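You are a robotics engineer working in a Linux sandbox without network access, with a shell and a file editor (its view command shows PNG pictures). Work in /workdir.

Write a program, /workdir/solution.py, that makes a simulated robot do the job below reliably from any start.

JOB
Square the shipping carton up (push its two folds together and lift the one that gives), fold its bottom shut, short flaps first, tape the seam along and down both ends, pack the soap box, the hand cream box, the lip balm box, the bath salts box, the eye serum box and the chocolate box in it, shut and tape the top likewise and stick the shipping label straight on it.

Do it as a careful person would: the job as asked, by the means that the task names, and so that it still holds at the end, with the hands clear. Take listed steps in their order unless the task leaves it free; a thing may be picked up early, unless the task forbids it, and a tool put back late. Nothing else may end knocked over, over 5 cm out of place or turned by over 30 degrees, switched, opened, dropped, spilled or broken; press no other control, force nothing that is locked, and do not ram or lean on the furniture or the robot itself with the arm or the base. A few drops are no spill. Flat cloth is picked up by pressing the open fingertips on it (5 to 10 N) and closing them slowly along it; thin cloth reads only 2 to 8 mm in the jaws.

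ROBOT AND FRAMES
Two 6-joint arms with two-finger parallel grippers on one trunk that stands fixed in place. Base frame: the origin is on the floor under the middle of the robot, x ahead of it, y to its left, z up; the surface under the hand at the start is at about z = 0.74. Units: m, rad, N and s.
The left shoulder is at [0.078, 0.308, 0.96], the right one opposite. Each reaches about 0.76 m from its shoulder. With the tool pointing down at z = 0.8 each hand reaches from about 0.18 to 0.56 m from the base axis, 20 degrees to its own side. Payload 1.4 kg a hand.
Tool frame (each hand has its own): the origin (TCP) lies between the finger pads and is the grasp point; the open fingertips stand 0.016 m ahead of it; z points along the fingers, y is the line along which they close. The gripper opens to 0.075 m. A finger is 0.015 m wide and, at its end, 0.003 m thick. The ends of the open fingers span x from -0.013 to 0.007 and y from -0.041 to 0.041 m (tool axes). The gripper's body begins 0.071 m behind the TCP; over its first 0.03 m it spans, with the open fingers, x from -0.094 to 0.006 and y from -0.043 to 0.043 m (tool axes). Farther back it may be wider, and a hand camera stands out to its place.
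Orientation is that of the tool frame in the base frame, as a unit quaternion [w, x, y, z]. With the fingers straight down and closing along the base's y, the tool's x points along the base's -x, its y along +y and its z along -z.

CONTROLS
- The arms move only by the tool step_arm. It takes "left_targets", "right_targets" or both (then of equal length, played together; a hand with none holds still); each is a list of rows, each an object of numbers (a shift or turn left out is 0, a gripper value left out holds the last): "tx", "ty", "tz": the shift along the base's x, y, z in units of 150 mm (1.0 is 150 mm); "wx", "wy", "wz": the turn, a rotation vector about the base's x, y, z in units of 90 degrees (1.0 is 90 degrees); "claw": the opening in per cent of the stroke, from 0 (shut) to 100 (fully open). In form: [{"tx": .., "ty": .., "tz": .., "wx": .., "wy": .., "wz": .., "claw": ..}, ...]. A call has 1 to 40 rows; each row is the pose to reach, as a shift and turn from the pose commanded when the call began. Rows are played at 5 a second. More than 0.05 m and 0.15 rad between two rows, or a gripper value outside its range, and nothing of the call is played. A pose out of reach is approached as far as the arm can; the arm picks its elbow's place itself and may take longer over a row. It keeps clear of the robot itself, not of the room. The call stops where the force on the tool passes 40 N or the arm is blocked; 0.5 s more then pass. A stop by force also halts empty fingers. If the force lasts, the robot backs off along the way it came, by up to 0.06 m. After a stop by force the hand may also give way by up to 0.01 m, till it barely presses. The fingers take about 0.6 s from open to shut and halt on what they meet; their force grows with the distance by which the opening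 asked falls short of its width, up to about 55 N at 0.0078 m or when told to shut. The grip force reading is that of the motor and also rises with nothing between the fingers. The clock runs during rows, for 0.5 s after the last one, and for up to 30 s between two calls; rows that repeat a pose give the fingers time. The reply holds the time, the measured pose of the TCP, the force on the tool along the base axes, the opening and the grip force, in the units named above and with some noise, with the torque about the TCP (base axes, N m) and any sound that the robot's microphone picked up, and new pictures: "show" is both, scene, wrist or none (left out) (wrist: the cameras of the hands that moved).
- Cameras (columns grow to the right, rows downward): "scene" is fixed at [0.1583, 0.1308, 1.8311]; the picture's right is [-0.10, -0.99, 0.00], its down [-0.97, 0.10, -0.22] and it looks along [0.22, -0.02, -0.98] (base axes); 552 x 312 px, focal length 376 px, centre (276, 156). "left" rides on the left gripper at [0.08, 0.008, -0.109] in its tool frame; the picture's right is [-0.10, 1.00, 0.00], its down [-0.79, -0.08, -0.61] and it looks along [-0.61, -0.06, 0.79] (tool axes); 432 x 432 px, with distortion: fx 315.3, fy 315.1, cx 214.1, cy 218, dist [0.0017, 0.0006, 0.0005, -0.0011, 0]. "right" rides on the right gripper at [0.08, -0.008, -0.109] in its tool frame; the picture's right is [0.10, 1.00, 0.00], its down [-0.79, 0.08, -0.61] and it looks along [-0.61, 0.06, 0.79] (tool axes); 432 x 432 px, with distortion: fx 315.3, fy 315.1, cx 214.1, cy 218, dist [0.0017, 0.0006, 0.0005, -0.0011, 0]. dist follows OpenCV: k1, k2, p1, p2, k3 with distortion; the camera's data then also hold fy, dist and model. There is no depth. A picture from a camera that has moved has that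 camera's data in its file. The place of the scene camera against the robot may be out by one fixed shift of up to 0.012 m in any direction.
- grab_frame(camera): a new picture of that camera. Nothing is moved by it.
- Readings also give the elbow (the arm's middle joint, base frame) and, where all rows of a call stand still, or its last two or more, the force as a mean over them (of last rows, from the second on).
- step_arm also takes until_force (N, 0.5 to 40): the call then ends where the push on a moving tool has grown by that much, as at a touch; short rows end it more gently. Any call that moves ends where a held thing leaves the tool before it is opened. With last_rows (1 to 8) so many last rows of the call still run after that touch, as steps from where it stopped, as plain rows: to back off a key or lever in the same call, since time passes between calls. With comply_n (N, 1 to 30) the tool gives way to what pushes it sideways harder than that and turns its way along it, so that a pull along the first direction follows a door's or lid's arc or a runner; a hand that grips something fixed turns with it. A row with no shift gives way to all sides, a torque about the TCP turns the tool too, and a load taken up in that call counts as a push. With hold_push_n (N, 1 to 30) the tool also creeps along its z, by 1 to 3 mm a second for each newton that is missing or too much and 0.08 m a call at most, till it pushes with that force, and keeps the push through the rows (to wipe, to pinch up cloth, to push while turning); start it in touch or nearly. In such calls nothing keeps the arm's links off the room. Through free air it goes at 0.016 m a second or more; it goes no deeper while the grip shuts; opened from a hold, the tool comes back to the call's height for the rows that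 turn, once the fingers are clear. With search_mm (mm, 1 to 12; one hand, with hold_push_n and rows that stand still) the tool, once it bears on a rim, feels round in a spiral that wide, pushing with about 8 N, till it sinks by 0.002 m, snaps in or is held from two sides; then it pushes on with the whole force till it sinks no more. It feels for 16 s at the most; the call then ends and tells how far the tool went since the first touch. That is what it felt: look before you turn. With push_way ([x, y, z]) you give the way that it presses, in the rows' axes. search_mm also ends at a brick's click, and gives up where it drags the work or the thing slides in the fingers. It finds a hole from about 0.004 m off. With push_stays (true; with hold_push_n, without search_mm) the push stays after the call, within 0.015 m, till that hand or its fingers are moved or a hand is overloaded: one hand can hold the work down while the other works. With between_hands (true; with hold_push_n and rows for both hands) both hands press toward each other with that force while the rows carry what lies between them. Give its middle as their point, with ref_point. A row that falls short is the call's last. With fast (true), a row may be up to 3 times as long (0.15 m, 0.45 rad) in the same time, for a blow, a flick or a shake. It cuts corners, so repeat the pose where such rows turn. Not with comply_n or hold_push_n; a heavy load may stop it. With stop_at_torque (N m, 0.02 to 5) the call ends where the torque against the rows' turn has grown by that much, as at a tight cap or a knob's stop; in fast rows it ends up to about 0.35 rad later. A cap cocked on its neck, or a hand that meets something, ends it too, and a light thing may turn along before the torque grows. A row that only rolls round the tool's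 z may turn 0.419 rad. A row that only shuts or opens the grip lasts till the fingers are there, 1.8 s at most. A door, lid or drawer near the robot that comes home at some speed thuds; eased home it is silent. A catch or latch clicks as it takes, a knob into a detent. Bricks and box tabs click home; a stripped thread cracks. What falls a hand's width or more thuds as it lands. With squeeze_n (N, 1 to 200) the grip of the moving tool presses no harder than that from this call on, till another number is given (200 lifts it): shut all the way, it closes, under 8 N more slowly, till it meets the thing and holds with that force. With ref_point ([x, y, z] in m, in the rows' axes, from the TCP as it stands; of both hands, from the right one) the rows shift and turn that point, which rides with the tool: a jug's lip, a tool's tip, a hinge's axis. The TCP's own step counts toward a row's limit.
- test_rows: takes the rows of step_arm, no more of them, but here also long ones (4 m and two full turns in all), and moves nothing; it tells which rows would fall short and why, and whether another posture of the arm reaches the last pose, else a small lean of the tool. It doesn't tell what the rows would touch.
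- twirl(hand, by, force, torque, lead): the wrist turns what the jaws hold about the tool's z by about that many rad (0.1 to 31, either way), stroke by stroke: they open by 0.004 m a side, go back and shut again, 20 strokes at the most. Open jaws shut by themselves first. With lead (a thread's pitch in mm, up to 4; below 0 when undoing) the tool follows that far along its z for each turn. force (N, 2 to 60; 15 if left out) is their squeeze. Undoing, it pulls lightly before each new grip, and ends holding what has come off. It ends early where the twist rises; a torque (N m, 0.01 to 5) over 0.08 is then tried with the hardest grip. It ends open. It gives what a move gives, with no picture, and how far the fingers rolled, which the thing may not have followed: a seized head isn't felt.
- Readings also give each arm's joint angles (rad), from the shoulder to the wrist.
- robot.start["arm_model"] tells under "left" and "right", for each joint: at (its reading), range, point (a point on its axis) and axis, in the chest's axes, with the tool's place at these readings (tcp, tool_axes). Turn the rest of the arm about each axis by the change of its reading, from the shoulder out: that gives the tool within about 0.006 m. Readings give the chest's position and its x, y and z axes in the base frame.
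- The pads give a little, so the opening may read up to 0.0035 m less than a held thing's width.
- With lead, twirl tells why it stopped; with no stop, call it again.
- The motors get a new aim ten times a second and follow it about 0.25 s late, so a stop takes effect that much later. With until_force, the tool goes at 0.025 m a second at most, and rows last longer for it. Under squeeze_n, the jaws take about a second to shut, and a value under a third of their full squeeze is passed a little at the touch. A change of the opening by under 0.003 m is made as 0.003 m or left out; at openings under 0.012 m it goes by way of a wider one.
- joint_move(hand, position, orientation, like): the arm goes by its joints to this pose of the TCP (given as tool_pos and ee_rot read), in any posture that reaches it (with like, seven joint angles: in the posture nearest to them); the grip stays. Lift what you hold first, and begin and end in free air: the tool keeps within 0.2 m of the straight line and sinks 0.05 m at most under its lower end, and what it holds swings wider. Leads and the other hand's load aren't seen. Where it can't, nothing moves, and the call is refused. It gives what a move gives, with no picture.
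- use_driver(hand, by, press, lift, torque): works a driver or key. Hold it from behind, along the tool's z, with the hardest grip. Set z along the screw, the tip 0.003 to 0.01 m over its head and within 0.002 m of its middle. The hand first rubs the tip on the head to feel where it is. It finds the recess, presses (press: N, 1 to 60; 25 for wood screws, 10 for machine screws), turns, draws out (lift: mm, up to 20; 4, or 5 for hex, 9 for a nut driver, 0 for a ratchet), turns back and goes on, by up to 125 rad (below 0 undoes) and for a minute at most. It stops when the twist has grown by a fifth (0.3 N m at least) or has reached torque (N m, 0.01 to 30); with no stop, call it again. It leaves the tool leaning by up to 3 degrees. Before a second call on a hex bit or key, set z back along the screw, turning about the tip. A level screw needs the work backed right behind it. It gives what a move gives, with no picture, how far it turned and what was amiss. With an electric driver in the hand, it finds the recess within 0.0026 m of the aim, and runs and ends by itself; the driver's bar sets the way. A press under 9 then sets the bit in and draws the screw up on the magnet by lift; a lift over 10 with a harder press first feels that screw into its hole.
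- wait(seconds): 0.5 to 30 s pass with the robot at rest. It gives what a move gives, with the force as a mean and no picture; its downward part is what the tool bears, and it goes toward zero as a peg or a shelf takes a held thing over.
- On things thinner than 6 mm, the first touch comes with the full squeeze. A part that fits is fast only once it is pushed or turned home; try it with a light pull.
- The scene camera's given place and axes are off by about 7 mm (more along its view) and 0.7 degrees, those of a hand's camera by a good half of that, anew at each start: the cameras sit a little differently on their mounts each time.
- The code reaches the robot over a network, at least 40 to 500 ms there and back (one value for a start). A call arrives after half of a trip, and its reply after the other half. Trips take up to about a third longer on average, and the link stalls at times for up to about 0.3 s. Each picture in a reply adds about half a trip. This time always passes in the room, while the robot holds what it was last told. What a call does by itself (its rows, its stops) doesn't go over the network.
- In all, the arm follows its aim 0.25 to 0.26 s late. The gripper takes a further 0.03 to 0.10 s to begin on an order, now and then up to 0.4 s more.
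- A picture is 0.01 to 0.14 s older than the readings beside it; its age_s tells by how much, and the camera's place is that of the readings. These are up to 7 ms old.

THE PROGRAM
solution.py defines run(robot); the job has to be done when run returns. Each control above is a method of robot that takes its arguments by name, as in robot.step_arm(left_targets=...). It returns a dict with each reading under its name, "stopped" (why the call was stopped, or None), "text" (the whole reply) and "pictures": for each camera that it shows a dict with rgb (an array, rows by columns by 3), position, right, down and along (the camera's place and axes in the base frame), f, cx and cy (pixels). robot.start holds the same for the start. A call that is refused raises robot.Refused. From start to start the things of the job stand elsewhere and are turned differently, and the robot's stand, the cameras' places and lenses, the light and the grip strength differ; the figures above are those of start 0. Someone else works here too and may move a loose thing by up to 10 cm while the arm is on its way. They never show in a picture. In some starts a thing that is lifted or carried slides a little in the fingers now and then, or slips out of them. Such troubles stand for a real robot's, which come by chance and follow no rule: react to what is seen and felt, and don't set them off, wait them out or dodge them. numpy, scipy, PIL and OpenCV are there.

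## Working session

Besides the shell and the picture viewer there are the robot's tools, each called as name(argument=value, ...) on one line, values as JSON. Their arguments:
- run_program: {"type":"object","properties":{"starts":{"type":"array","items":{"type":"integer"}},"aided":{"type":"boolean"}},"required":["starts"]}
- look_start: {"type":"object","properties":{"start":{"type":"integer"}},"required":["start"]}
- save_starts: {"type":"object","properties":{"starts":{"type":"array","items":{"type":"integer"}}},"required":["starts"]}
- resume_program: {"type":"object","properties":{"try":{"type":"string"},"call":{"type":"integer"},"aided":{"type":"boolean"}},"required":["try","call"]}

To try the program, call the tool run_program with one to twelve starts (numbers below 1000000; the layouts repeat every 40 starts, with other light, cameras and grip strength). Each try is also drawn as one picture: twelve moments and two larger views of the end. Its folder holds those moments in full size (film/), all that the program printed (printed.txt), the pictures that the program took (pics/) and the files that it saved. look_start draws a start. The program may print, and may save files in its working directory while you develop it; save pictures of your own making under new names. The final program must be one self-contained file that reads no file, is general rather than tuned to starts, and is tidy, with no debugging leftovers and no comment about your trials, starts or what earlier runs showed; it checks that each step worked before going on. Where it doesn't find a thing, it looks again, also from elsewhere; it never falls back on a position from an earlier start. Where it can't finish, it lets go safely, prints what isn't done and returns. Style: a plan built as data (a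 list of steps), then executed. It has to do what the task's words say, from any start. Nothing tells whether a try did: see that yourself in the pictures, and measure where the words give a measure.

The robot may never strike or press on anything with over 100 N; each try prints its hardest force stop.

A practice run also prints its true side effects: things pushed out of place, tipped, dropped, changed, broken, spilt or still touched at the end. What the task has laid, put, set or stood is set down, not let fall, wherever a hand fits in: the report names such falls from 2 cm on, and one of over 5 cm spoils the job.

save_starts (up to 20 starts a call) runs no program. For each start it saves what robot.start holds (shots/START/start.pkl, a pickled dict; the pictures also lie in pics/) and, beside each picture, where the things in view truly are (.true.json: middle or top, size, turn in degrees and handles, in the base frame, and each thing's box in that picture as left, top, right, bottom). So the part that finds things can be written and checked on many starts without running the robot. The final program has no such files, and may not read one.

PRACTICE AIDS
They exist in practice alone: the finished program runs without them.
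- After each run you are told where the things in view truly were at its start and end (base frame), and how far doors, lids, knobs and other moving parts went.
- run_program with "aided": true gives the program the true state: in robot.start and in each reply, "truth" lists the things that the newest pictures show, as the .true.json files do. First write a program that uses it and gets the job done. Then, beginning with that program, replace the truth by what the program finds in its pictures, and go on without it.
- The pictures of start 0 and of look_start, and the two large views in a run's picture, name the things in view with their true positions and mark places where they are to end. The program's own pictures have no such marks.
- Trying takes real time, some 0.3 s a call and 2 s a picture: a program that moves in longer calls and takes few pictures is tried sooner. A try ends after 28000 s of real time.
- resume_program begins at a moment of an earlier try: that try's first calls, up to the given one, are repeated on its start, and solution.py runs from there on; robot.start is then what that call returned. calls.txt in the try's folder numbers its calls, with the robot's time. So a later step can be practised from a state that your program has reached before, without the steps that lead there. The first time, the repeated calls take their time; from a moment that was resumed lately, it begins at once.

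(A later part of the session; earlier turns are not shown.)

run_program(starts=[222,223,225,226,228,229,230,231,232,233,236,237])

```text
start 222: the program ran to its end; ended at 1460 s after 552 calls; force stops 0; side effects: none; picture: runs/120_start222/film.png
truly, at the start (base frame, m): shipping carton middle [0.339, 0.206, 0.742], turned -85.0 degrees; soap box middle [0.297, 0.37, 0.754], turned -79.0 degrees; shipping carton inside top [0.297, 0.202, 0.818], turned -85.0 degrees; hand cream box middle [0.297, 0.484, 0.755], turned -104.0 degrees; lip balm box middle [0.432, 0.38, 0.752], turned -102.0 degrees; bath salts box middle [0.417, 0.471, 0.756], turned -69.0 degrees; eye serum box middle [0.523, 0.316, 0.756], turned -75.0 degrees; chocolate box middle [0.58, 0.443, 0.751], turned -101.0 degrees; shipping label middle [0.427, -0.363, 0.815], turned -101.0 degrees; shipping carton back bottom flap middle [0.268, 0.049, 0.751], turned to 0.0 degrees (shut 90.0, open 0.0); shipping carton back wall middle [0.354, 0.057, 0.751], turned to 178.0 degrees (shut 90.0, open 0.0); shipping carton left bottom flap middle [0.254, 0.233, 0.748], turned to 0.0 degrees (shut 90.0, open 0.0); shipping carton left wall middle [0.336, 0.241, 0.748], turned to 2.0 degrees (shut 90.0, open 0.0); shipping carton back top flap middle [0.439, 0.065, 0.751], turned to 0.0 degrees (shut 90.0, open 0.0); shipping carton front bottom flap middle [0.253, 0.198, 0.742], turned to 0.0 degrees (shut 90.0, open 0.0); shipping carton left top flap middle [0.418, 0.249, 0.748], turned to 0.0 degrees (shut 90.0, open 0.0)
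truly, at the end (base frame, m): shipping carton middle [0.487, 0.123, 0.79], turned -69.0 degrees; shipping label middle [0.422, 0.101, 0.84], turned 22.0 degrees; shipping carton left top flap middle [0.388, 0.164, 0.834], turned to 89.9 degrees (shut 90.0, open 0.0); shipping carton back top flap middle [0.379, 0.082, 0.838], turned to 90.1 degrees (shut 90.0, open 0.0); shipping carton left wall middle [0.375, 0.2, 0.79], turned to 89.9 degrees (shut 90.0, open 0.0); shipping carton back wall middle [0.343, 0.068, 0.79], turned to 90.1 degrees (shut 90.0, open 0.0); shipping carton front top flap middle [0.451, 0.109, 0.838], turned to 90.2 degrees (shut 90.0, open 0.0); shipping carton right top flap middle [0.441, 0.027, 0.834], turned to 89.9 degrees (shut 90.0, open 0.0); blue tape gun middle [0.443, -0.198, 0.769], turned 4.0 degrees; label feeder middle [0.453, -0.368, 0.777], turned -101.0 degrees; shipping carton right wall middle [0.455, -0.009, 0.79], turned to 89.9 degrees (shut 90.0, open 0.0)
truly, parts that move: shipping carton back bottom flap turns from 90 (shut) to 0 (open) degrees: 0 at the start, -19.5 to 90.3 on the way, 90 at the end; shipping carton back wall turns from 90 (shut) to 0 (open) degrees: 178 at the start, 45 to 178 on the way, 90.1 at the end; shipping carton left bottom flap turns from 90 (shut) to 0 (open) degrees: 0 at the start, 0 to 136.4 on the way, 89.7 at the end; shipping carton left wall turns from 90 (shut) to 0 (open) degrees: 2 at the start, 2 to 135 on the way, 89.9 at the end; shipping carton back top flap turns from 90 (shut) to 0 (open) degrees: 0 at the start, -3 to 90.3 on the way, 90.1 at the end; shipping carton front bottom flap turns from 90 (shut) to 0 (open) degrees: 0 at the start, -1.4 to 90.3 on the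 way, 90 at the end; shipping carton left top flap turns from 90 (shut) to 0 (open) degrees: 0 at the start, -108.1 to 135.2 on the way, 89.9 at the end; shipping carton front top flap turns from 90 (shut) to 0 (open) degrees: 0 at the start, 0 to 90.3 on the way, 90.2 at the end
pack the eye serum box: that did not work
Done.

start 223: the program ran to its end; ended at 1436 s after 548 calls; force stops 0; side effects: none; picture: runs/120_start223/film.png
truly, at the start (base frame, m): soap box middle [0.39, 0.21, 0.754], turned -86.0 degrees; shipping carton inside top [0.443, 0.01, 0.818], turned -90.0 degrees; hand cream box middle [0.39, 0.305, 0.755], turned -95.0 degrees; lip balm box middle [0.512, 0.21, 0.752], turned -93.0 degrees; bath salts box middle [0.512, 0.305, 0.756], turned -84.0 degrees; eye serum box middle [0.634, 0.21, 0.756], turned -88.0 degrees; chocolate box middle [0.634, 0.305, 0.751], turned -94.0 degrees; shipping label middle [0.47, -0.51, 0.815], turned -90.0 degrees; shipping carton back bottom flap middle [0.399, -0.14, 0.751], turned to 0.0 degrees (shut 90.0, open 0.0); shipping carton front bottom flap middle [0.399, 0.01, 0.742], turned to 0.0 degrees (shut 90.0, open 0.0); shipping carton left bottom flap middle [0.403, 0.045, 0.748], turned to 0.0 degrees (shut 90.0, open 0.0); shipping carton right bottom flap middle [0.403, -0.175, 0.744], turned to -0.0 degrees (shut 90.0, open 0.0); flat cocoa foundation bottle middle [0.53, 0.56, 0.787], turned -99.0 degrees; shipping carton back wall middle [0.485, -0.14, 0.751], turned to 178.0 degrees (shut 90.0, open 0.0); flat tan foundation bottle middle [0.53, 0.64, 0.787], turned -94.0 degrees; shipping carton left wall middle [0.485, 0.045, 0.748], turned to 2.0 degrees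 (shut 90.0, open 0.0)
truly, at the end (base frame, m): shipping carton middle [0.49, 0.069, 0.79], turned -69.0 degrees; shipping label middle [0.419, 0.039, 0.84], turned 21.0 degrees; shipping carton left top flap middle [0.392, 0.109, 0.834], turned to 89.9 degrees (shut 90.0, open 0.0); shipping carton left wall middle [0.378, 0.145, 0.79], turned to 89.9 degrees (shut 90.0, open 0.0); shipping carton back top flap middle [0.383, 0.027, 0.838], turned to 90.1 degrees (shut 90.0, open 0.0); shipping carton back wall middle [0.347, 0.013, 0.79], turned to 90.1 degrees (shut 90.0, open 0.0); shipping carton front top flap middle [0.455, 0.055, 0.838], turned to 90.2 degrees (shut 90.0, open 0.0); shipping carton right top flap middle [0.446, -0.028, 0.834], turned to 89.9 degrees (shut 90.0, open 0.0); shipping carton right wall middle [0.46, -0.063, 0.79], turned to 89.9 degrees (shut 90.0, open 0.0); shipping carton back bottom flap middle [0.383, 0.027, 0.742], turned to 90.0 degrees (shut 90.0, open 0.0)
truly, parts that move: shipping carton back bottom flap turns from 90 (shut) to 0 (open) degrees: 0 at the start, -19.4 to 90.3 on the way, 90 at the end; shipping carton front bottom flap turns from 90 (shut) to 0 (open) degrees: 0 at the start, -1.5 to 90.4 on the way, 90 at the end; shipping carton left bottom flap turns from 90 (shut) to 0 (open) degrees: 0 at the start, 0 to 139.1 on the way, 89.7 at the end; shipping carton right bottom flap turns from 90 (shut) to 0 (open) degrees: -0 at the start, -0 to 138.9 on the way, 89.7 at the end; shipping carton back wall turns from 90 (shut) to 0 (open) degrees: 178 at the start, 45 to 178 on the way, 90.1 at the end; shipping carton left wall turns from 90 (shut) to 0 (open) degrees: 2 at the start, 2 to 135 on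 the way, 89.9 at the end; shipping carton left top flap turns from 90 (shut) to 0 (open) degrees: 0 at the start, -109.5 to 135.2 on the way, 89.9 at the end; shipping carton front top flap turns from 90 (shut) to 0 (open) degrees: 0 at the start, 0 to 90.3 on the way, 90.2 at the end
clear the spot to work at: the soap box is not between the fingers
Done.

start 225: the program ran to its end; ended at 1382 s after 545 calls; force stops 0; side effects: none; picture: runs/120_start225/film.png
truly, at the start (base frame, m): shipping carton middle [0.43, 0.11, 0.742], turned -109.0 degrees; soap box middle [0.29, 0.31, 0.754], turned -86.0 degrees; shipping carton inside top [0.39, 0.124, 0.818], turned -109.0 degrees; hand cream box middle [0.29, 0.405, 0.755], turned -95.0 degrees; lip balm box middle [0.412, 0.31, 0.752], turned -93.0 degrees; bath salts box middle [0.412, 0.405, 0.756], turned -84.0 degrees; eye serum box middle [0.534, 0.31, 0.756], turned -88.0 degrees; chocolate box middle [0.534, 0.405, 0.751], turned -94.0 degrees; shipping label middle [0.37, -0.41, 0.815], turned -90.0 degrees; shipping carton back bottom flap middle [0.3, -0.003, 0.751], turned to 0.0 degrees (shut 90.0, open 0.0); shipping carton back wall middle [0.381, -0.031, 0.751], turned to 178.0 degrees (shut 90.0, open 0.0); shipping carton front bottom flap middle [0.349, 0.138, 0.742], turned to 0.0 degrees (shut 90.0, open 0.0); shipping carton left bottom flap middle [0.364, 0.17, 0.748], turned to 0.0 degrees (shut 90.0, open 0.0); shipping carton back top flap middle [0.463, -0.06, 0.751], turned to 0.0 degrees (shut 90.0, open 0.0); shipping carton left wall middle [0.442, 0.143, 0.748], turned to 2.0 degrees (shut 90.0, open 0.0); shipping carton front top flap middle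 [0.512, 0.082, 0.742], turned to 0.0 degrees (shut 90.0, open 0.0)
truly, at the end (base frame, m): shipping carton middle [0.496, 0.096, 0.79], turned -71.0 degrees; shipping label middle [0.424, 0.078, 0.84], turned 18.0 degrees; shipping carton left top flap middle [0.4, 0.141, 0.834], turned to 89.9 degrees (shut 90.0, open 0.0); shipping carton left wall middle [0.388, 0.177, 0.79], turned to 89.7 degrees (shut 90.0, open 0.0); shipping carton back top flap middle [0.387, 0.059, 0.838], turned to 90.1 degrees (shut 90.0, open 0.0); shipping carton back wall middle [0.351, 0.047, 0.79], turned to 90.3 degrees (shut 90.0, open 0.0); shipping carton front top flap middle [0.46, 0.084, 0.838], turned to 90.2 degrees (shut 90.0, open 0.0); blue tape gun middle [0.402, -0.258, 0.769], turned 5.0 degrees; label feeder middle [0.396, -0.41, 0.777], turned -90.0 degrees; shipping carton right top flap middle [0.447, 0.002, 0.834], turned to 89.9 degrees (shut 90.0, open 0.0); shipping carton right wall middle [0.459, -0.035, 0.79], turned to 89.7 degrees (shut 90.0, open 0.0)
truly, parts that move: shipping carton back bottom flap turns from 90 (shut) to 0 (open) degrees: 0 at the start, -18.9 to 90.3 on the way, 90 at the end; shipping carton back wall turns from 90 (shut) to 0 (open) degrees: 178 at the start, 45 to 178 on the way, 90.3 at the end; shipping carton front bottom flap turns from 90 (shut) to 0 (open) degrees: 0 at the start, 0 to 90.3 on the way, 90.2 at the end; shipping carton left bottom flap turns from 90 (shut) to 0 (open) degrees: 0 at the start, 0 to 136.7 on the way, 89.7 at the end; shipping carton back top flap turns from 90 (shut) to 0 (open) degrees: 0 at the start, -2.1 to 90.3 on the way, 90.1 at the end; shipping carton left wall turns from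 90 (shut) to 0 (open) degrees: 2 at the start, 2 to 135 on the way, 89.7 at the end; shipping carton front top flap turns from 90 (shut) to 0 (open) degrees: 0 at the start, 0 to 90.3 on the way, 90.2 at the end; shipping carton right bottom flap turns from 90 (shut) to 0 (open) degrees: -0 at the start, -0 to 139 on the way, 89.7 at the end
fold the short top flaps: a short flap did not go far enough down
Done.

start 226: the program ran to its end; ended at 1489 s after 535 calls; force stops 0; side effects: none; picture: runs/120_start226/film.png
truly, at the start (base frame, m): soap box middle [0.231, 0.371, 0.754], turned -85.0 degrees; shipping carton inside top [0.391, 0.23, 0.818], turned -118.0 degrees; hand cream box middle [0.229, 0.472, 0.755], turned -83.0 degrees; lip balm box middle [0.391, 0.449, 0.752], turned -89.0 degrees; bath salts box middle [0.356, 0.513, 0.756], turned -91.0 degrees; eye serum box middle [0.516, 0.458, 0.756], turned -71.0 degrees; chocolate box middle [0.454, 0.565, 0.751], turned -91.0 degrees; shipping label middle [0.32, -0.317, 0.815], turned -89.0 degrees; shipping carton right bottom flap middle [0.268, 0.086, 0.744], turned to -0.0 degrees (shut 90.0, open 0.0); shipping carton right wall middle [0.34, 0.047, 0.744], turned to 2.0 degrees (shut 90.0, open 0.0); shipping carton back wall middle [0.357, 0.078, 0.751], turned to 178.0 degrees (shut 90.0, open 0.0); shipping carton back bottom flap middle [0.281, 0.119, 0.751], turned to 0.0 degrees (shut 90.0, open 0.0); shipping carton right top flap middle [0.413, 0.008, 0.744], turned to -0.0 degrees (shut 90.0, open 0.0); shipping carton back top flap middle [0.433, 0.037, 0.751], turned to 0.0 degrees (shut 90.0, open 0.0); flat cocoa foundation bottle middle [0.38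, 0.76, 0.787], turned -99.0 degrees; blue tape gun middle [0.395, -0.17, 0.769], turned -2.0 degrees
truly, at the end (base frame, m): shipping carton middle [0.487, 0.128, 0.79], turned -68.0 degrees; shipping label middle [0.417, 0.105, 0.84], turned 23.0 degrees; shipping carton left top flap middle [0.388, 0.167, 0.834], turned to 89.9 degrees (shut 90.0, open 0.0); shipping carton back top flap middle [0.38, 0.084, 0.838], turned to 90.1 degrees (shut 90.0, open 0.0); shipping carton left wall middle [0.373, 0.202, 0.79], turned to 90.1 degrees (shut 90.0, open 0.0); label feeder middle [0.345, -0.317, 0.777], turned -89.0 degrees; shipping carton back wall middle [0.344, 0.07, 0.79], turned to 89.9 degrees (shut 90.0, open 0.0); shipping carton front top flap middle [0.452, 0.113, 0.838], turned to 90.2 degrees (shut 90.0, open 0.0); blue tape gun middle [0.399, -0.172, 0.769], turned -2.0 degrees; shipping carton right top flap middle [0.444, 0.031, 0.834], turned to 89.9 degrees (shut 90.0, open 0.0); shipping carton right wall middle [0.458, -0.005, 0.79], turned to 90.1 degrees (shut 90.0, open 0.0)
truly, parts that move: shipping carton right bottom flap turns from 90 (shut) to 0 (open) degrees: -0 at the start, -0 to 138.8 on the way, 89.7 at the end; shipping carton right wall turns from 90 (shut) to 0 (open) degrees: 2 at the start, 2 to 135 on the way, 90.1 at the end; shipping carton back wall turns from 90 (shut) to 0 (open) degrees: 178 at the start, 45 to 178 on the way, 89.9 at the end; shipping carton back bottom flap turns from 90 (shut) to 0 (open) degrees: 0 at the start, -19 to 90.3 on the way, 90 at the end; shipping carton right top flap turns from 90 (shut) to 0 (open) degrees: -0 at the start, -107.6 to 135.3 on the way, 89.9 at the end; shipping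 carton back top flap turns from 90 (shut) to 0 (open) degrees: 0 at the start, -1.9 to 90.3 on the way, 90.1 at the end; shipping carton front bottom flap turns from 90 (shut) to 0 (open) degrees: 0 at the start, -0.2 to 90.3 on the way, 90 at the end; shipping carton left bottom flap turns from 90 (shut) to 0 (open) degrees: 0 at the start, 0 to 139.2 on the way, 89.7 at the end
square the carton up: that did not work
Done.

start 228: the program ran to its end; ended at 1462 s after 579 calls; force stops 1, the hardest at 40 N; side effects: none; picture: runs/120_start228/film.png
truly, at the start (base frame, m): shipping carton middle [0.372, 0.248, 0.742], turned -105.0 degrees; soap box middle [0.284, 0.421, 0.754], turned -80.0 degrees; shipping carton inside top [0.332, 0.259, 0.818], turned -105.0 degrees; hand cream box middle [0.287, 0.497, 0.755], turned -83.0 degrees; lip balm box middle [0.462, 0.431, 0.752], turned -97.0 degrees; bath salts box middle [0.402, 0.536, 0.756], turned -102.0 degrees; eye serum box middle [0.563, 0.371, 0.756], turned -58.0 degrees; chocolate box middle [0.513, 0.552, 0.751], turned -106.0 degrees; shipping label middle [0.355, -0.313, 0.815], turned -89.0 degrees; shipping carton back bottom flap middle [0.249, 0.126, 0.751], turned to 0.0 degrees (shut 90.0, open 0.0); shipping carton back wall middle [0.332, 0.103, 0.751], turned to 178.0 degrees (shut 90.0, open 0.0); shipping carton back top flap middle [0.415, 0.08, 0.751], turned to 0.0 degrees (shut 90.0, open 0.0); shipping carton left bottom flap middle [0.302, 0.304, 0.748], turned to 0.0 degrees (shut 90.0, open 0.0); blue tape gun middle [0.384, -0.136, 0.769], turned 5.0 degrees; shipping carton front bottom flap middle [0.289, 0.271, 0.742], turned to 0.0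 degrees (shut 90.0, open 0.0); shipping carton left wall middle [0.381, 0.282, 0.748], turned to 2.0 degrees (shut 90.0, open 0.0)
truly, at the end (base frame, m): shipping carton middle [0.485, 0.124, 0.79], turned -70.0 degrees; shipping label middle [0.413, 0.098, 0.84], turned 22.0 degrees; shipping carton left top flap middle [0.388, 0.166, 0.834], turned to 89.9 degrees (shut 90.0, open 0.0); shipping carton back top flap middle [0.377, 0.083, 0.838], turned to 90.1 degrees (shut 90.0, open 0.0); shipping carton left wall middle [0.374, 0.202, 0.79], turned to 89.6 degrees (shut 90.0, open 0.0); shipping carton back wall middle [0.342, 0.07, 0.79], turned to 90.4 degrees (shut 90.0, open 0.0); label feeder middle [0.381, -0.312, 0.777], turned -89.0 degrees; shipping carton front top flap middle [0.45, 0.111, 0.838], turned to 90.3 degrees (shut 90.0, open 0.0); blue tape gun middle [0.386, -0.137, 0.769], turned 5.0 degrees; shipping carton right top flap middle [0.439, 0.028, 0.834], turned to 89.9 degrees (shut 90.0, open 0.0); shipping carton right wall middle [0.452, -0.008, 0.79], turned to 89.6 degrees (shut 90.0, open 0.0)
truly, parts that move: shipping carton back bottom flap turns from 90 (shut) to 0 (open) degrees: 0 at the start, -19.1 to 90.3 on the way, 90 at the end; shipping carton back wall turns from 90 (shut) to 0 (open) degrees: 178 at the start, 45 to 178 on the way, 90.4 at the end; shipping carton back top flap turns from 90 (shut) to 0 (open) degrees: 0 at the start, -2.2 to 90.3 on the way, 90.1 at the end; shipping carton left bottom flap turns from 90 (shut) to 0 (open) degrees: 0 at the start, 0 to 135.8 on the way, 89.7 at the end; shipping carton front bottom flap turns from 90 (shut) to 0 (open) degrees: 0 at the start, -1 to 90.3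 on the way, 90 at the end; shipping carton left wall turns from 90 (shut) to 0 (open) degrees: 2 at the start, 2 to 135 on the way, 89.6 at the end; shipping carton right bottom flap turns from 90 (shut) to 0 (open) degrees: -0 at the start, -0 to 138.3 on the way, 89.7 at the end; shipping carton left top flap turns from 90 (shut) to 0 (open) degrees: 0 at the start, -109.8 to 135.2 on the way, 89.9 at the end
square the carton up: the carton does not give
pack the chocolate box: the chocolate box is not between the fingers
put the tape gun back: the move was stopped: stopped in row 1 (right hand): the force on the tool passed its limit at 40 N (the readings are from after the stop); the commanded pose is now the measured one
Done.

start 229: the program ran to its end; ended at 1480 s after 601 calls; force stops 0; side effects: none; picture: runs/120_start229/film.png
truly, at the start (base frame, m): shipping carton middle [0.518, 0.161, 0.742], turned -70.0 degrees; soap box middle [0.393, 0.346, 0.754], turned -115.0 degrees; shipping carton inside top [0.478, 0.147, 0.818], turned -70.0 degrees; hand cream box middle [0.382, 0.483, 0.755], turned -95.0 degrees; lip balm box middle [0.505, 0.386, 0.752], turned -72.0 degrees; bath salts box middle [0.529, 0.482, 0.756], turned -90.0 degrees; eye serum box middle [0.66, 0.31, 0.756], turned -68.0 degrees; chocolate box middle [0.658, 0.495, 0.751], turned -88.0 degrees; shipping label middle [0.435, -0.368, 0.815], turned -87.0 degrees; shipping carton left bottom flap middle [0.428, 0.167, 0.748], turned to 0.0 degrees (shut 90.0, open 0.0); shipping carton back bottom flap middle [0.486, -0.009, 0.751], turned to 0.0 degrees (shut 90.0, open 0.0); shipping carton front bottom flap middle [0.436, 0.132, 0.742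], turned to 0.0 degrees (shut 90.0, open 0.0); shipping carton left wall middle [0.506, 0.194, 0.748], turned to 2.0 degrees (shut 90.0, open 0.0); shipping carton right bottom flap middle [0.502, -0.041, 0.744], turned to -0.0 degrees (shut 90.0, open 0.0); shipping carton left top flap middle [0.584, 0.222, 0.748], turned to 0.0 degrees (shut 90.0, open 0.0); shipping carton back wall middle [0.568, 0.02, 0.751], turned to 178.0 degrees (shut 90.0, open 0.0)
truly, at the end (base frame, m): shipping carton middle [0.494, 0.125, 0.79], turned -70.0 degrees; shipping label middle [0.423, 0.104, 0.84], turned 19.0 degrees; shipping carton left top flap middle [0.397, 0.169, 0.834], turned to 89.9 degrees (shut 90.0, open 0.0); shipping carton back top flap middle [0.385, 0.086, 0.838], turned to 90.2 degrees (shut 90.0, open 0.0); shipping carton left wall middle [0.384, 0.205, 0.79], turned to 89.9 degrees (shut 90.0, open 0.0); shipping carton back wall middle [0.349, 0.073, 0.79], turned to 90.1 degrees (shut 90.0, open 0.0); shipping carton front top flap middle [0.458, 0.112, 0.838], turned to 90.2 degrees (shut 90.0, open 0.0); shipping carton right top flap middle [0.447, 0.03, 0.834], turned to 89.9 degrees (shut 90.0, open 0.0); label feeder middle [0.461, -0.367, 0.777], turned -87.0 degrees; shipping carton right wall middle [0.459, -0.006, 0.79], turned to 89.9 degrees (shut 90.0, open 0.0)
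truly, parts that move: shipping carton left bottom flap turns from 90 (shut) to 0 (open) degrees: 0 at the start, 0 to 138.9 on the way, 89.7 at the end; shipping carton back bottom flap turns from 90 (shut) to 0 (open) degrees: 0 at the start, -19.9 to 90.3 on the way, 90 at the end; shipping carton front bottom flap turns from 90 (shut) to 0 (open) degrees: 0 at the start, 0 to 90.3 on the way, 90 at the end; shipping carton left wall turns from 90 (shut) to 0 (open) degrees: 2 at the start, 2 to 135 on the way, 89.9 at the end; shipping carton right bottom flap turns from 90 (shut) to 0 (open) degrees: -0 at the start, -0 to 138.7 on the way, 89.7 at the end; shipping carton left top flap turns from 90 (shut) to 0 (open) degrees: 0 at the start, -109.2 to 135.3 on the way, 89.9 at the end; shipping carton back wall turns from 90 (shut) to 0 (open) degrees: 178 at the start, 45 to 178 on the way, 90.1 at the end; shipping carton front top flap turns from 90 (shut) to 0 (open) degrees: 0 at the start, 0 to 90.3 on the way, 90.2 at the end
pack the soap box: the soap box is not between the fingers
pack the soap box: that did not work
pack the soap box: the soap box is not between the fingers
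pack the eye serum box: that did not work
Done.

start 230: the program ran to its end; ended at 1423 s after 528 calls; force stops 1, the hardest at 40 N; side effects: none; picture: runs/120_start230/film.png
truly, at the start (base frame, m): shipping carton middle [0.485, 0.16, 0.742], turned -90.0 degrees; soap box middle [0.39, 0.36, 0.754], turned -86.0 degrees; shipping carton inside top [0.443, 0.16, 0.818], turned -90.0 degrees; hand cream box middle [0.39, 0.455, 0.755], turned -95.0 degrees; lip balm box middle [0.512, 0.36, 0.752], turned -93.0 degrees; bath salts box middle [0.512, 0.455, 0.756], turned -84.0 degrees; eye serum box middle [0.634, 0.36, 0.756], turned -88.0 degrees; chocolate box middle [0.634, 0.455, 0.751], turned -94.0 degrees; shipping label middle [0.47, -0.36, 0.815], turned -90.0 degrees; shipping carton back bottom flap middle [0.399, 0.01, 0.751], turned to 0.0 degrees (shut 90.0, open 0.0); shipping carton right bottom flap middle [0.403, -0.025, 0.744], turned to -0.0 degrees (shut 90.0, open 0.0); shipping carton left bottom flap middle [0.402, 0.195, 0.748], turned to 0.0 degrees (shut 90.0, open 0.0); shipping carton front bottom flap middle [0.399, 0.16, 0.742], turned to 0.0 degrees (shut 90.0, open 0.0); shipping carton left wall middle [0.485, 0.195, 0.748], turned to 2.0 degrees (shut 90.0, open 0.0); shipping carton back wall middle [0.485, 0.01, 0.751], turned to 178.0 degrees (shut 90.0, open 0.0); shipping carton left top flap middle [0.567, 0.195, 0.748], turned to 0.0 degrees (shut 90.0, open 0.0)
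truly, at the end (base frame, m): shipping carton middle [0.51, 0.123, 0.79], turned -76.0 degrees; shipping label middle [0.439, 0.108, 0.84], turned 16.0 degrees; shipping carton left top flap middle [0.417, 0.175, 0.834], turned to 89.9 degrees (shut 90.0, open 0.0); shipping carton back top flap middle [0.398, 0.095, 0.838], turned to 90.1 degrees (shut 90.0, open 0.0); shipping carton left wall middle [0.408, 0.213, 0.79], turned to 89.9 degrees (shut 90.0, open 0.0); shipping carton back wall middle [0.361, 0.085, 0.79], turned to 90.1 degrees (shut 90.0, open 0.0); shipping carton front top flap middle [0.473, 0.113, 0.838], turned to 90.2 degrees (shut 90.0, open 0.0); shipping carton right top flap middle [0.453, 0.033, 0.834], turned to 89.9 degrees (shut 90.0, open 0.0)
truly, parts that move: shipping carton back bottom flap turns from 90 (shut) to 0 (open) degrees: 0 at the start, -19.1 to 90.4 on the way, 90 at the end; shipping carton right bottom flap turns from 90 (shut) to 0 (open) degrees: -0 at the start, -0 to 138.8 on the way, 89.7 at the end; shipping carton left bottom flap turns from 90 (shut) to 0 (open) degrees: 0 at the start, 0 to 137.9 on the way, 89.7 at the end; shipping carton front bottom flap turns from 90 (shut) to 0 (open) degrees: 0 at the start, -1.4 to 90.3 on the way, 90 at the end; shipping carton left wall turns from 90 (shut) to 0 (open) degrees: 2 at the start, 2 to 135 on the way, 89.9 at the end; shipping carton back wall turns from 90 (shut) to 0 (open) degrees: 178 at the start, 45 to 178 on the way, 90.1 at the end; shipping carton left top flap turns from 90 (shut) to 0 (open) degrees: 0 at the start, -112.6 to 135.3 on the way, 89.9 at the end; shipping carton front top flap turns from 90 (shut) to 0 (open) degrees: 0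 at the start, 0 to 90.3 on the way, 90.2 at the end
turn the carton round: the move was stopped: stopped in row 20 (left hand): the force on the tool passed its limit at 40 N (the readings are from after the stop); the commanded pose is now the measured one
Done.

start 231: the program ran to its end; ended at 1901 s after 675 calls; force stops 0; side effects: none; picture: runs/120_start231/film.png
truly, at the start (base frame, m): shipping carton middle [0.491, 0.07, 0.742], turned -89.0 degrees; soap box middle [0.396, 0.239, 0.754], turned -72.0 degrees; shipping carton inside top [0.449, 0.07, 0.818], turned -89.0 degrees; hand cream box middle [0.372, 0.344, 0.755], turned -88.0 degrees; lip balm box middle [0.53, 0.235, 0.752], turned -93.0 degrees; bath salts box middle [0.519, 0.375, 0.756], turned -63.0 degrees; eye serum box middle [0.649, 0.259, 0.756], turned -107.0 degrees; chocolate box middle [0.643, 0.345, 0.751], turned -105.0 degrees; shipping label middle [0.43, -0.46, 0.815], turned -102.0 degrees; shipping carton back bottom flap middle [0.406, -0.08, 0.751], turned to 0.0 degrees (shut 90.0, open 0.0); shipping carton right bottom flap middle [0.41, -0.115, 0.744], turned to -0.0 degrees (shut 90.0, open 0.0); shipping carton front bottom flap middle [0.404, 0.07, 0.742], turned to 0.0 degrees (shut 90.0, open 0.0); shipping carton left bottom flap middle [0.408, 0.105, 0.748], turned to 0.0 degrees (shut 90.0, open 0.0); shipping carton back wall middle [0.492, -0.079, 0.751], turned to 178.0 degrees (shut 90.0, open 0.0); shipping carton left wall middle [0.49, 0.106, 0.748], turned to 2.0 degrees (shut 90.0, open 0.0); shipping carton back top flap middle [0.579, -0.079, 0.751], turned to 0.0 degrees (shut 90.0, open 0.0)
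truly, at the end (base frame, m): shipping carton middle [0.489, 0.069, 0.79], turned -69.0 degrees; shipping label middle [0.42, 0.046, 0.84], turned 21.0 degrees; shipping carton left top flap middle [0.391, 0.11, 0.834], turned to 89.9 degrees (shut 90.0, open 0.0); shipping carton left wall middle [0.377, 0.146, 0.79], turned to 89.9 degrees (shut 90.0, open 0.0); shipping carton back top flap middle [0.382, 0.027, 0.838], turned to 90.1 degrees (shut 90.0, open 0.0); shipping carton back wall middle [0.346, 0.013, 0.79], turned to 90.1 degrees (shut 90.0, open 0.0); shipping carton front top flap middle [0.454, 0.056, 0.838], turned to 90.3 degrees (shut 90.0, open 0.0); shipping carton right top flap middle [0.445, -0.027, 0.834], turned to 89.9 degrees (shut 90.0, open 0.0); shipping carton right wall middle [0.458, -0.063, 0.79], turned to 89.9 degrees (shut 90.0, open 0.0); shipping carton back bottom flap middle [0.382, 0.027, 0.742], turned to 90.0 degrees (shut 90.0, open 0.0)
truly, parts that move: shipping carton back bottom flap turns from 90 (shut) to 0 (open) degrees: 0 at the start, -20.5 to 90.3 on the way, 90 at the end; shipping carton right bottom flap turns from 90 (shut) to 0 (open) degrees: -0 at the start, -0 to 138.5 on the way, 89.7 at the end; shipping carton front bottom flap turns from 90 (shut) to 0 (open) degrees: 0 at the start, 0 to 90.4 on the way, 90 at the end; shipping carton left bottom flap turns from 90 (shut) to 0 (open) degrees: 0 at the start, 0 to 139.3 on the way, 89.7 at the end; shipping carton back wall turns from 90 (shut) to 0 (open) degrees: 178 at the start, 45 to 178 on the way, 90.1 at the end; shipping carton left wall turns from 90 (shut) to 0 (open) degrees: 2 at the start, 2 to 135 on the way, 89.9 at the end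; shipping carton back top flap turns from 90 (shut) to 0 (open) degrees: 0 at the start, -2.1 to 90.3 on the way, 90.1 at the end; shipping carton left top flap turns from 90 (shut) to 0 (open) degrees: 0 at the start, -110.7 to 135.2 on the way, 89.9 at the end
turn the carton round: the move was stopped: stopped in row 23 (right hand): the held thing left the tool; the commanded pose is now the measured one
turn the carton round: the move was stopped: out of reach
lay the gun down and inspect the bottom tape: that did not work
pack the hand cream box: the hand cream box is not between the fingers
Done.

start 232: the program ran to its end; ended at 1635 s after 611 calls; force stops 1, the hardest at 40 N; side effects: none; picture: runs/120_start232/film.png
truly, at the start (base frame, m): shipping carton middle [0.491, 0.215, 0.742], turned -84.0 degrees; soap box middle [0.358, 0.392, 0.754], turned -78.0 degrees; shipping carton inside top [0.449, 0.21, 0.818], turned -84.0 degrees; hand cream box middle [0.372, 0.484, 0.755], turned -109.0 degrees; lip balm box middle [0.543, 0.392, 0.752], turned -77.0 degrees; bath salts box middle [0.523, 0.541, 0.756], turned -95.0 degrees; eye serum box middle [0.659, 0.433, 0.756], turned -104.0 degrees; chocolate box middle [0.68, 0.519, 0.751], turned -78.0 degrees; shipping carton back bottom flap middle [0.421, 0.057, 0.751], turned to 0.0 degrees (shut 90.0, open 0.0); shipping carton right bottom flap middle [0.429, 0.022, 0.744], turned to -0.0 degrees (shut 90.0, open 0.0); shipping carton left bottom flap middle [0.406, 0.241, 0.748], turned to 0.0 degrees (shut 90.0, open 0.0); shipping carton back wall middle [0.507, 0.066, 0.751], turned to 178.0 degrees (shut 90.0, open 0.0); shipping carton front bottom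 flap middle [0.405, 0.206, 0.742], turned to 0.0 degrees (shut 90.0, open 0.0); shipping carton left wall middle [0.487, 0.25, 0.748], turned to 2.0 degrees (shut 90.0, open 0.0); blue tape gun middle [0.544, -0.12, 0.769], turned 13.0 degrees; shipping carton back top flap middle [0.593, 0.075, 0.751], turned to 0.0 degrees (shut 90.0, open 0.0)
truly, at the end (base frame, m): shipping carton middle [0.516, 0.126, 0.79], turned -74.0 degrees; shipping label middle [0.442, 0.109, 0.84], turned 18.0 degrees; shipping carton left top flap middle [0.422, 0.176, 0.834], turned to 89.9 degrees (shut 90.0, open 0.0); shipping carton back top flap middle [0.405, 0.095, 0.838], turned to 90.1 degrees (shut 90.0, open 0.0); shipping carton back wall middle [0.368, 0.084, 0.79], turned to 90.1 degrees (shut 90.0, open 0.0); shipping carton left wall middle [0.411, 0.213, 0.79], turned to 89.9 degrees (shut 90.0, open 0.0); shipping carton front top flap middle [0.479, 0.116, 0.838], turned to 90.2 degrees (shut 90.0, open 0.0); shipping carton right top flap middle [0.463, 0.034, 0.834], turned to 89.9 degrees (shut 90.0, open 0.0); label feeder middle [0.487, -0.318, 0.777], turned -90.0 degrees
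truly, parts that move: shipping carton back bottom flap turns from 90 (shut) to 0 (open) degrees: 0 at the start, -19 to 90.3 on the way, 90 at the end; shipping carton right bottom flap turns from 90 (shut) to 0 (open) degrees: -0 at the start, -0 to 139.2 on the way, 89.7 at the end; shipping carton left bottom flap turns from 90 (shut) to 0 (open) degrees: 0 at the start, 0 to 139 on the way, 89.7 at the end; shipping carton back wall turns from 90 (shut) to 0 (open) degrees: 178 at the start, 45 to 178 on the way, 90.1 at the end; shipping carton front bottom flap turns from 90 (shut) to 0 (open) degrees: 0 at the start, -0.8 to 90.3 on the way, 90 at the end; shipping carton left wall turns from 90 (shut) to 0 (open) degrees: 2 at the start, 2 to 135 on the way, 89.9 at the end; shipping carton back top flap turns from 90 (shut) to 0 (open) degrees: 0 at the start, -2.4 to 90.4 on the way, 90.1 at the end; shipping carton left top flap turns from 90 (shut) to 0 (open) degrees: 0 at the start, -111.3 to 135.2 on the way, 89.9 at the end
tape the bottom from the other end: the move was stopped: stopped in row 1 (right hand): the held thing left the tool; the commanded pose is now the measured one
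pack the eye serum box: the eye serum box is not between the fingers
turn the carton round: the move was stopped: stopped in row 21 (left hand): the force on the tool passed its limit at 40 N (the readings are from after the stop); the commanded pose is now the measured one
Done.

start 233: the program ran to its end; ended at 1466 s after 551 calls; force stops 0; side effects: none; picture: runs/120_start233/film.png
truly, at the start (base frame, m): soap box middle [0.34, 0.315, 0.754], turned -96.0 degrees; shipping carton inside top [0.397, 0.095, 0.818], turned -112.0 degrees; hand cream box middle [0.323, 0.388, 0.755], turned -99.0 degrees; lip balm box middle [0.469, 0.303, 0.752], turned -113.0 degrees; bath salts box middle [0.465, 0.448, 0.756], turned -98.0 degrees; eye serum box middle [0.585, 0.351, 0.756], turned -66.0 degrees; chocolate box middle [0.586, 0.465, 0.751], turned -121.0 degrees; shipping label middle [0.335, -0.423, 0.815], turned -91.0 degrees; shipping carton back bottom flap middle [0.301, -0.028, 0.751], turned to 0.0 degrees (shut 90.0, open 0.0); shipping carton back wall middle [0.381, -0.06, 0.751], turned to 178.0 degrees (shut 90.0, open 0.0); shipping carton left bottom flap middle [0.373, 0.143, 0.748], turned to 0.0 degrees (shut 90.0, open 0.0); shipping carton front bottom flap middle [0.356, 0.112, 0.742], turned to 0.0 degrees (shut 90.0, open 0.0); shipping carton back top flap middle [0.461, -0.092, 0.751], turned to 0.0 degrees (shut 90.0, open 0.0); shipping carton left wall middle [0.45, 0.112, 0.748], turned to 2.0 degrees (shut 90.0, open 0.0); shipping carton front top flap middle [0.517, 0.047, 0.742], turned to 0.0 degrees (shut 90.0, open 0.0); shipping carton left top flap middle [0.526, 0.082, 0.748], turned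 to 0.0 degrees (shut 90.0, open 0.0)
truly, at the end (base frame, m): shipping carton middle [0.51, 0.093, 0.79], turned -72.0 degrees; shipping label middle [0.438, 0.067, 0.84], turned 17.0 degrees; shipping carton left top flap middle [0.415, 0.14, 0.834], turned to 89.9 degrees (shut 90.0, open 0.0); shipping carton left wall middle [0.403, 0.177, 0.79], turned to 89.9 degrees (shut 90.0, open 0.0); shipping carton back top flap middle [0.4, 0.058, 0.838], turned to 90.1 degrees (shut 90.0, open 0.0); shipping carton back wall middle [0.364, 0.047, 0.79], turned to 90.1 degrees (shut 90.0, open 0.0); label feeder middle [0.361, -0.423, 0.777], turned -91.0 degrees; shipping carton front top flap middle [0.474, 0.082, 0.838], turned to 90.2 degrees (shut 90.0, open 0.0); shipping carton right top flap middle [0.459, 0.0, 0.834], turned to 89.9 degrees (shut 90.0, open 0.0); blue tape gun middle [0.459, -0.253, 0.769], turned -11.0 degrees; shipping carton right wall middle [0.471, -0.037, 0.79], turned to 89.9 degrees (shut 90.0, open 0.0)
truly, parts that move: shipping carton back bottom flap turns from 90 (shut) to 0 (open) degrees: 0 at the start, -20.2 to 90.3 on the way, 90 at the end; shipping carton back wall turns from 90 (shut) to 0 (open) degrees: 178 at the start, 45 to 178 on the way, 90.1 at the end; shipping carton left bottom flap turns from 90 (shut) to 0 (open) degrees: 0 at the start, 0 to 137.6 on the way, 89.7 at the end; shipping carton front bottom flap turns from 90 (shut) to 0 (open) degrees: 0 at the start, -0.1 to 90.3 on the way, 90 at the end; shipping carton back top flap turns from 90 (shut) to 0 (open) degrees: 0 at the start, -1.4 to 90.3 on the way, 90.1 at the end; shipping carton left wall turns from 90 (shut) to 0 (open) degrees: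 2 at the start, 2 to 135 on the way, 89.9 at the end; shipping carton front top flap turns from 90 (shut) to 0 (open) degrees: 0 at the start, 0 to 90.3 on the way, 90.2 at the end; shipping carton left top flap turns from 90 (shut) to 0 (open) degrees: 0 at the start, -110.3 to 135.2 on the way, 89.9 at the end
pack the eye serum box: the move was stopped: stopped in row 1 (left hand): the held thing left the tool; the commanded pose is now the measured one
Done.

start 236: the program ran to its end; ended at 1738 s after 649 calls; force stops 1, the hardest at 40 N; side effects: none; picture: runs/120_start236/film.png
truly, at the start (base frame, m): shipping carton middle [0.405, 0.21, 0.742], turned -120.0 degrees; soap box middle [0.26, 0.433, 0.754], turned -80.0 degrees; shipping carton inside top [0.369, 0.231, 0.818], turned -120.0 degrees; hand cream box middle [0.25, 0.535, 0.755], turned -87.0 degrees; lip balm box middle [0.388, 0.446, 0.752], turned -66.0 degrees; bath salts box middle [0.377, 0.553, 0.756], turned -55.0 degrees; eye serum box middle [0.502, 0.381, 0.756], turned -103.0 degrees; chocolate box middle [0.503, 0.547, 0.751], turned -77.0 degrees; shipping label middle [0.252, -0.309, 0.815], turned -96.0 degrees; shipping carton right wall middle [0.311, 0.05, 0.744], turned to 2.0 degrees (shut 90.0, open 0.0); shipping carton back wall middle [0.329, 0.08, 0.751], turned to 178.0 degrees (shut 90.0, open 0.0); shipping carton back bottom flap middle [0.255, 0.124, 0.751], turned to 0.0 degrees (shut 90.0, open 0.0); shipping carton right top flap middle [0.382, 0.008, 0.744], turned to -0.0 degrees (shut 90.0, open 0.0); shipping carton back top flap middle [0.404, 0.037, 0.751], turned to 0.0 degrees (shut 90.0, open 0.0); shipping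 carton left bottom flap middle [0.352, 0.282, 0.748], turned to 0.0 degrees (shut 90.0, open 0.0); shipping carton front bottom flap middle [0.33, 0.253, 0.742], turned to 0.0 degrees (shut 90.0, open 0.0)
truly, at the end (base frame, m): shipping carton middle [0.483, 0.127, 0.79], turned -68.0 degrees; shipping label middle [0.415, 0.103, 0.84], turned 23.0 degrees; label feeder middle [0.278, -0.312, 0.777], turned -96.0 degrees; shipping carton left top flap middle [0.384, 0.167, 0.834], turned to 90.0 degrees (shut 90.0, open 0.0); shipping carton back top flap middle [0.376, 0.084, 0.838], turned to 90.1 degrees (shut 90.0, open 0.0); shipping carton left wall middle [0.37, 0.202, 0.79], turned to 89.9 degrees (shut 90.0, open 0.0); shipping carton back wall middle [0.34, 0.07, 0.79], turned to 90.1 degrees (shut 90.0, open 0.0); shipping carton front top flap middle [0.448, 0.113, 0.838], turned to 90.3 degrees (shut 90.0, open 0.0); shipping carton right top flap middle [0.439, 0.03, 0.834], turned to 90.0 degrees (shut 90.0, open 0.0); shipping carton back bottom flap middle [0.376, 0.084, 0.742], turned to 90.0 degrees (shut 90.0, open 0.0); blue tape gun middle [0.448, -0.163, 0.769], turned -2.0 degrees; shipping carton right wall middle [0.453, -0.005, 0.79], turned to 89.9 degrees (shut 90.0, open 0.0)
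truly, parts that move: shipping carton right wall turns from 90 (shut) to 0 (open) degrees: 2 at the start, 2 to 92.4 on the way, 89.9 at the end; shipping carton back wall turns from 90 (shut) to 0 (open) degrees: 178 at the start, 45 to 178 on the way, 90.1 at the end; shipping carton back bottom flap turns from 90 (shut) to 0 (open) degrees: 0 at the start, -17.9 to 90.4 on the way, 90 at the end; shipping carton right top flap turns from 90 (shut) to 0 (open) degrees: -0 at the start, -107 to 135.3 on the way, 90 at the end; shipping carton back top flap turns from 90 (shut) to 0 (open) degrees: 0 at the start, -2.6 to 90.4 on the way, 90.1 at the end; shipping carton left bottom flap turns from 90 (shut) to 0 (open) degrees: 0 at the start, -0.1 to 139.5 on the way, 89.7 at the end; shipping carton front bottom flap turns from 90 (shut) to 0 (open) degrees: 0 at the start, 0 to 90.3 on the way, 90 at the end; shipping carton left wall turns from 90 (shut) to 0 (open) degrees: 2 at the start, 2 to 135 on the way, 89.9 at the end
bring the flat carton within easy reach: the move was stopped: stopped in row 12 (left hand): the force on the tool passed its limit at 40 N (the readings are from after the stop); the commanded pose is now the measured one
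square the carton up: the carton does not stand as it should
square the carton up: the carton does not give
pack the lip balm box: the lip balm box is not between the fingers
pack the eye serum box: that did not work
Done.

start 237: the program ran to its end; ended at 1451 s after 546 calls; force stops 0; side effects: none; picture: runs/120_start237/film.png
truly, at the start (base frame, m): shipping carton middle [0.423, 0.064, 0.742], turned -127.0 degrees; soap box middle [0.257, 0.31, 0.754], turned -84.0 degrees; shipping carton inside top [0.39, 0.089, 0.818], turned -127.0 degrees; hand cream box middle [0.268, 0.421, 0.755], turned -94.0 degrees; lip balm box middle [0.478, 0.302, 0.752], turned -100.0 degrees; bath salts box middle [0.416, 0.409, 0.756], turned -54.0 degrees; eye serum box middle [0.495, 0.234, 0.756], turned -92.0 degrees; chocolate box middle [0.552, 0.391, 0.751], turned -81.0 degrees; shipping label middle [0.296, -0.41, 0.815], turned -88.0 degrees; shipping carton back bottom flap middle [0.264, -0.003, 0.751], turned to 0.0 degrees (shut 90.0, open 0.0); shipping carton back wall middle [0.332, -0.055, 0.751], turned to 178.0 degrees (shut 90.0, open 0.0); shipping carton front bottom flap middle [0.355, 0.116, 0.742], turned to 0.0 degrees (shut 90.0, open 0.0); shipping carton back top flap middle [0.401, -0.108, 0.751], turned to 0.0 degrees (shut 90.0, open 0.0); shipping carton left bottom flap middle [0.379, 0.142, 0.748], turned to 0.0 degrees (shut 90.0, open 0.0); shipping carton left wall middle [0.445, 0.092, 0.748], turned to 2.0 degrees (shut 90.0, open 0.0); shipping carton front top flap middle [0.492, 0.011, 0.742], turned to 0.0 degrees (shut 90.0, open 0.0)
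truly, at the end (base frame, m): shipping carton middle [0.486, 0.103, 0.79], turned -69.0 degrees; shipping label middle [0.417, 0.08, 0.84], turned 21.0 degrees; shipping carton left top flap middle [0.388, 0.145, 0.834], turned to 90.0 degrees (shut 90.0, open 0.0); shipping carton back top flap middle [0.378, 0.063, 0.838], turned to 90.0 degrees (shut 90.0, open 0.0); shipping carton left wall middle [0.375, 0.181, 0.79], turned to 90.1 degrees (shut 90.0, open 0.0); shipping carton back wall middle [0.342, 0.05, 0.79], turned to 89.9 degrees (shut 90.0, open 0.0); label feeder middle [0.322, -0.409, 0.777], turned -88.0 degrees; shipping carton front top flap middle [0.45, 0.09, 0.838], turned to 90.3 degrees (shut 90.0, open 0.0); shipping carton right top flap middle [0.44, 0.008, 0.834], turned to 90.0 degrees (shut 90.0, open 0.0); shipping carton back bottom flap middle [0.378, 0.063, 0.742], turned to 90.0 degrees (shut 90.0, open 0.0); shipping carton right wall middle [0.453, -0.028, 0.79], turned to 90.1 degrees (shut 90.0, open 0.0)
truly, parts that move: shipping carton back bottom flap turns from 90 (shut) to 0 (open) degrees: 0 at the start, -19.9 to 90.3 on the way, 90 at the end; shipping carton back wall turns from 90 (shut) to 0 (open) degrees: 178 at the start, 45 to 178 on the way, 89.9 at the end; shipping carton front bottom flap turns from 90 (shut) to 0 (open) degrees: 0 at the start, -1.4 to 90.3 on the way, 90 at the end; shipping carton back top flap turns from 90 (shut) to 0 (open) degrees: 0 at the start, -3.2 to 90.4 on the way, 90 at the end; shipping carton left bottom flap turns from 90 (shut) to 0 (open) degrees: 0 at the start, 0 to 139.3 on the way, 89.7 at the end; shipping carton left wall turns from 90 (shut) to 0 (open) degrees: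 2 at the start, 2 to 135 on the way, 90.1 at the end; shipping carton front top flap turns from 90 (shut) to 0 (open) degrees: 0 at the start, 0 to 90.3 on the way, 90.3 at the end; shipping carton right bottom flap turns from 90 (shut) to 0 (open) degrees: -0 at the start, -0 to 139.2 on the way, 89.7 at the end
Done.
```

```bash
cd /workdir; cmp solution.py /tmp/solution_120.py && echo same; rm -f /tmp/[abc].png; python3 dev/sheet.py /tmp/a.png runs/120_start2{22,23,25,26,28,29}; python3 dev/sheet.py /tmp/b.png runs/120_start2{30,31,32,33,36,37}; python3 dev/sheet2.py /tmp/c.png runs/120_start2*; ls -la /tmp/[abc].png; ls runs/120_start222; ls runs/120_start222/film
```

```text
same
runs/120_start222 [2, 230, 561]
runs/120_start223 [2, 266, 559]
runs/120_start225 [2, 226, 552]
runs/120_start226 [2, 241, 546]
runs/120_start228 [2, 233, 574]
runs/120_start229 [2, 241, 609]
runs/120_start230 [2, 230, 537]
runs/120_start231 [2, 313, 388, 690]
runs/120_start232 [2, 278, 624]
runs/120_start233 [2, 235, 563]
runs/120_start236 [2, 85, 99, 107, 294, 662]
runs/120_start237 [2, 249, 555]
-rw-r--r-- 1 agent agent 2088970 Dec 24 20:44 /tmp/a.png
-rw-r--r-- 1 agent agent 2034326 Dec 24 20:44 /tmp/b.png
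-rw-r--r-- 1 agent agent 2113665 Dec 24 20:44 /tmp/c.png
calls.txt
film
film.png
pics
printed.txt
solution.py
00_0s.png
01_51s.png
02_84s.png
03_159s.png
04_246s.png
05_350s.png
06_490s.png
07_684s.png
08_892s.png
09_1101s.png
10_1295s.png
11_1460s.png
```

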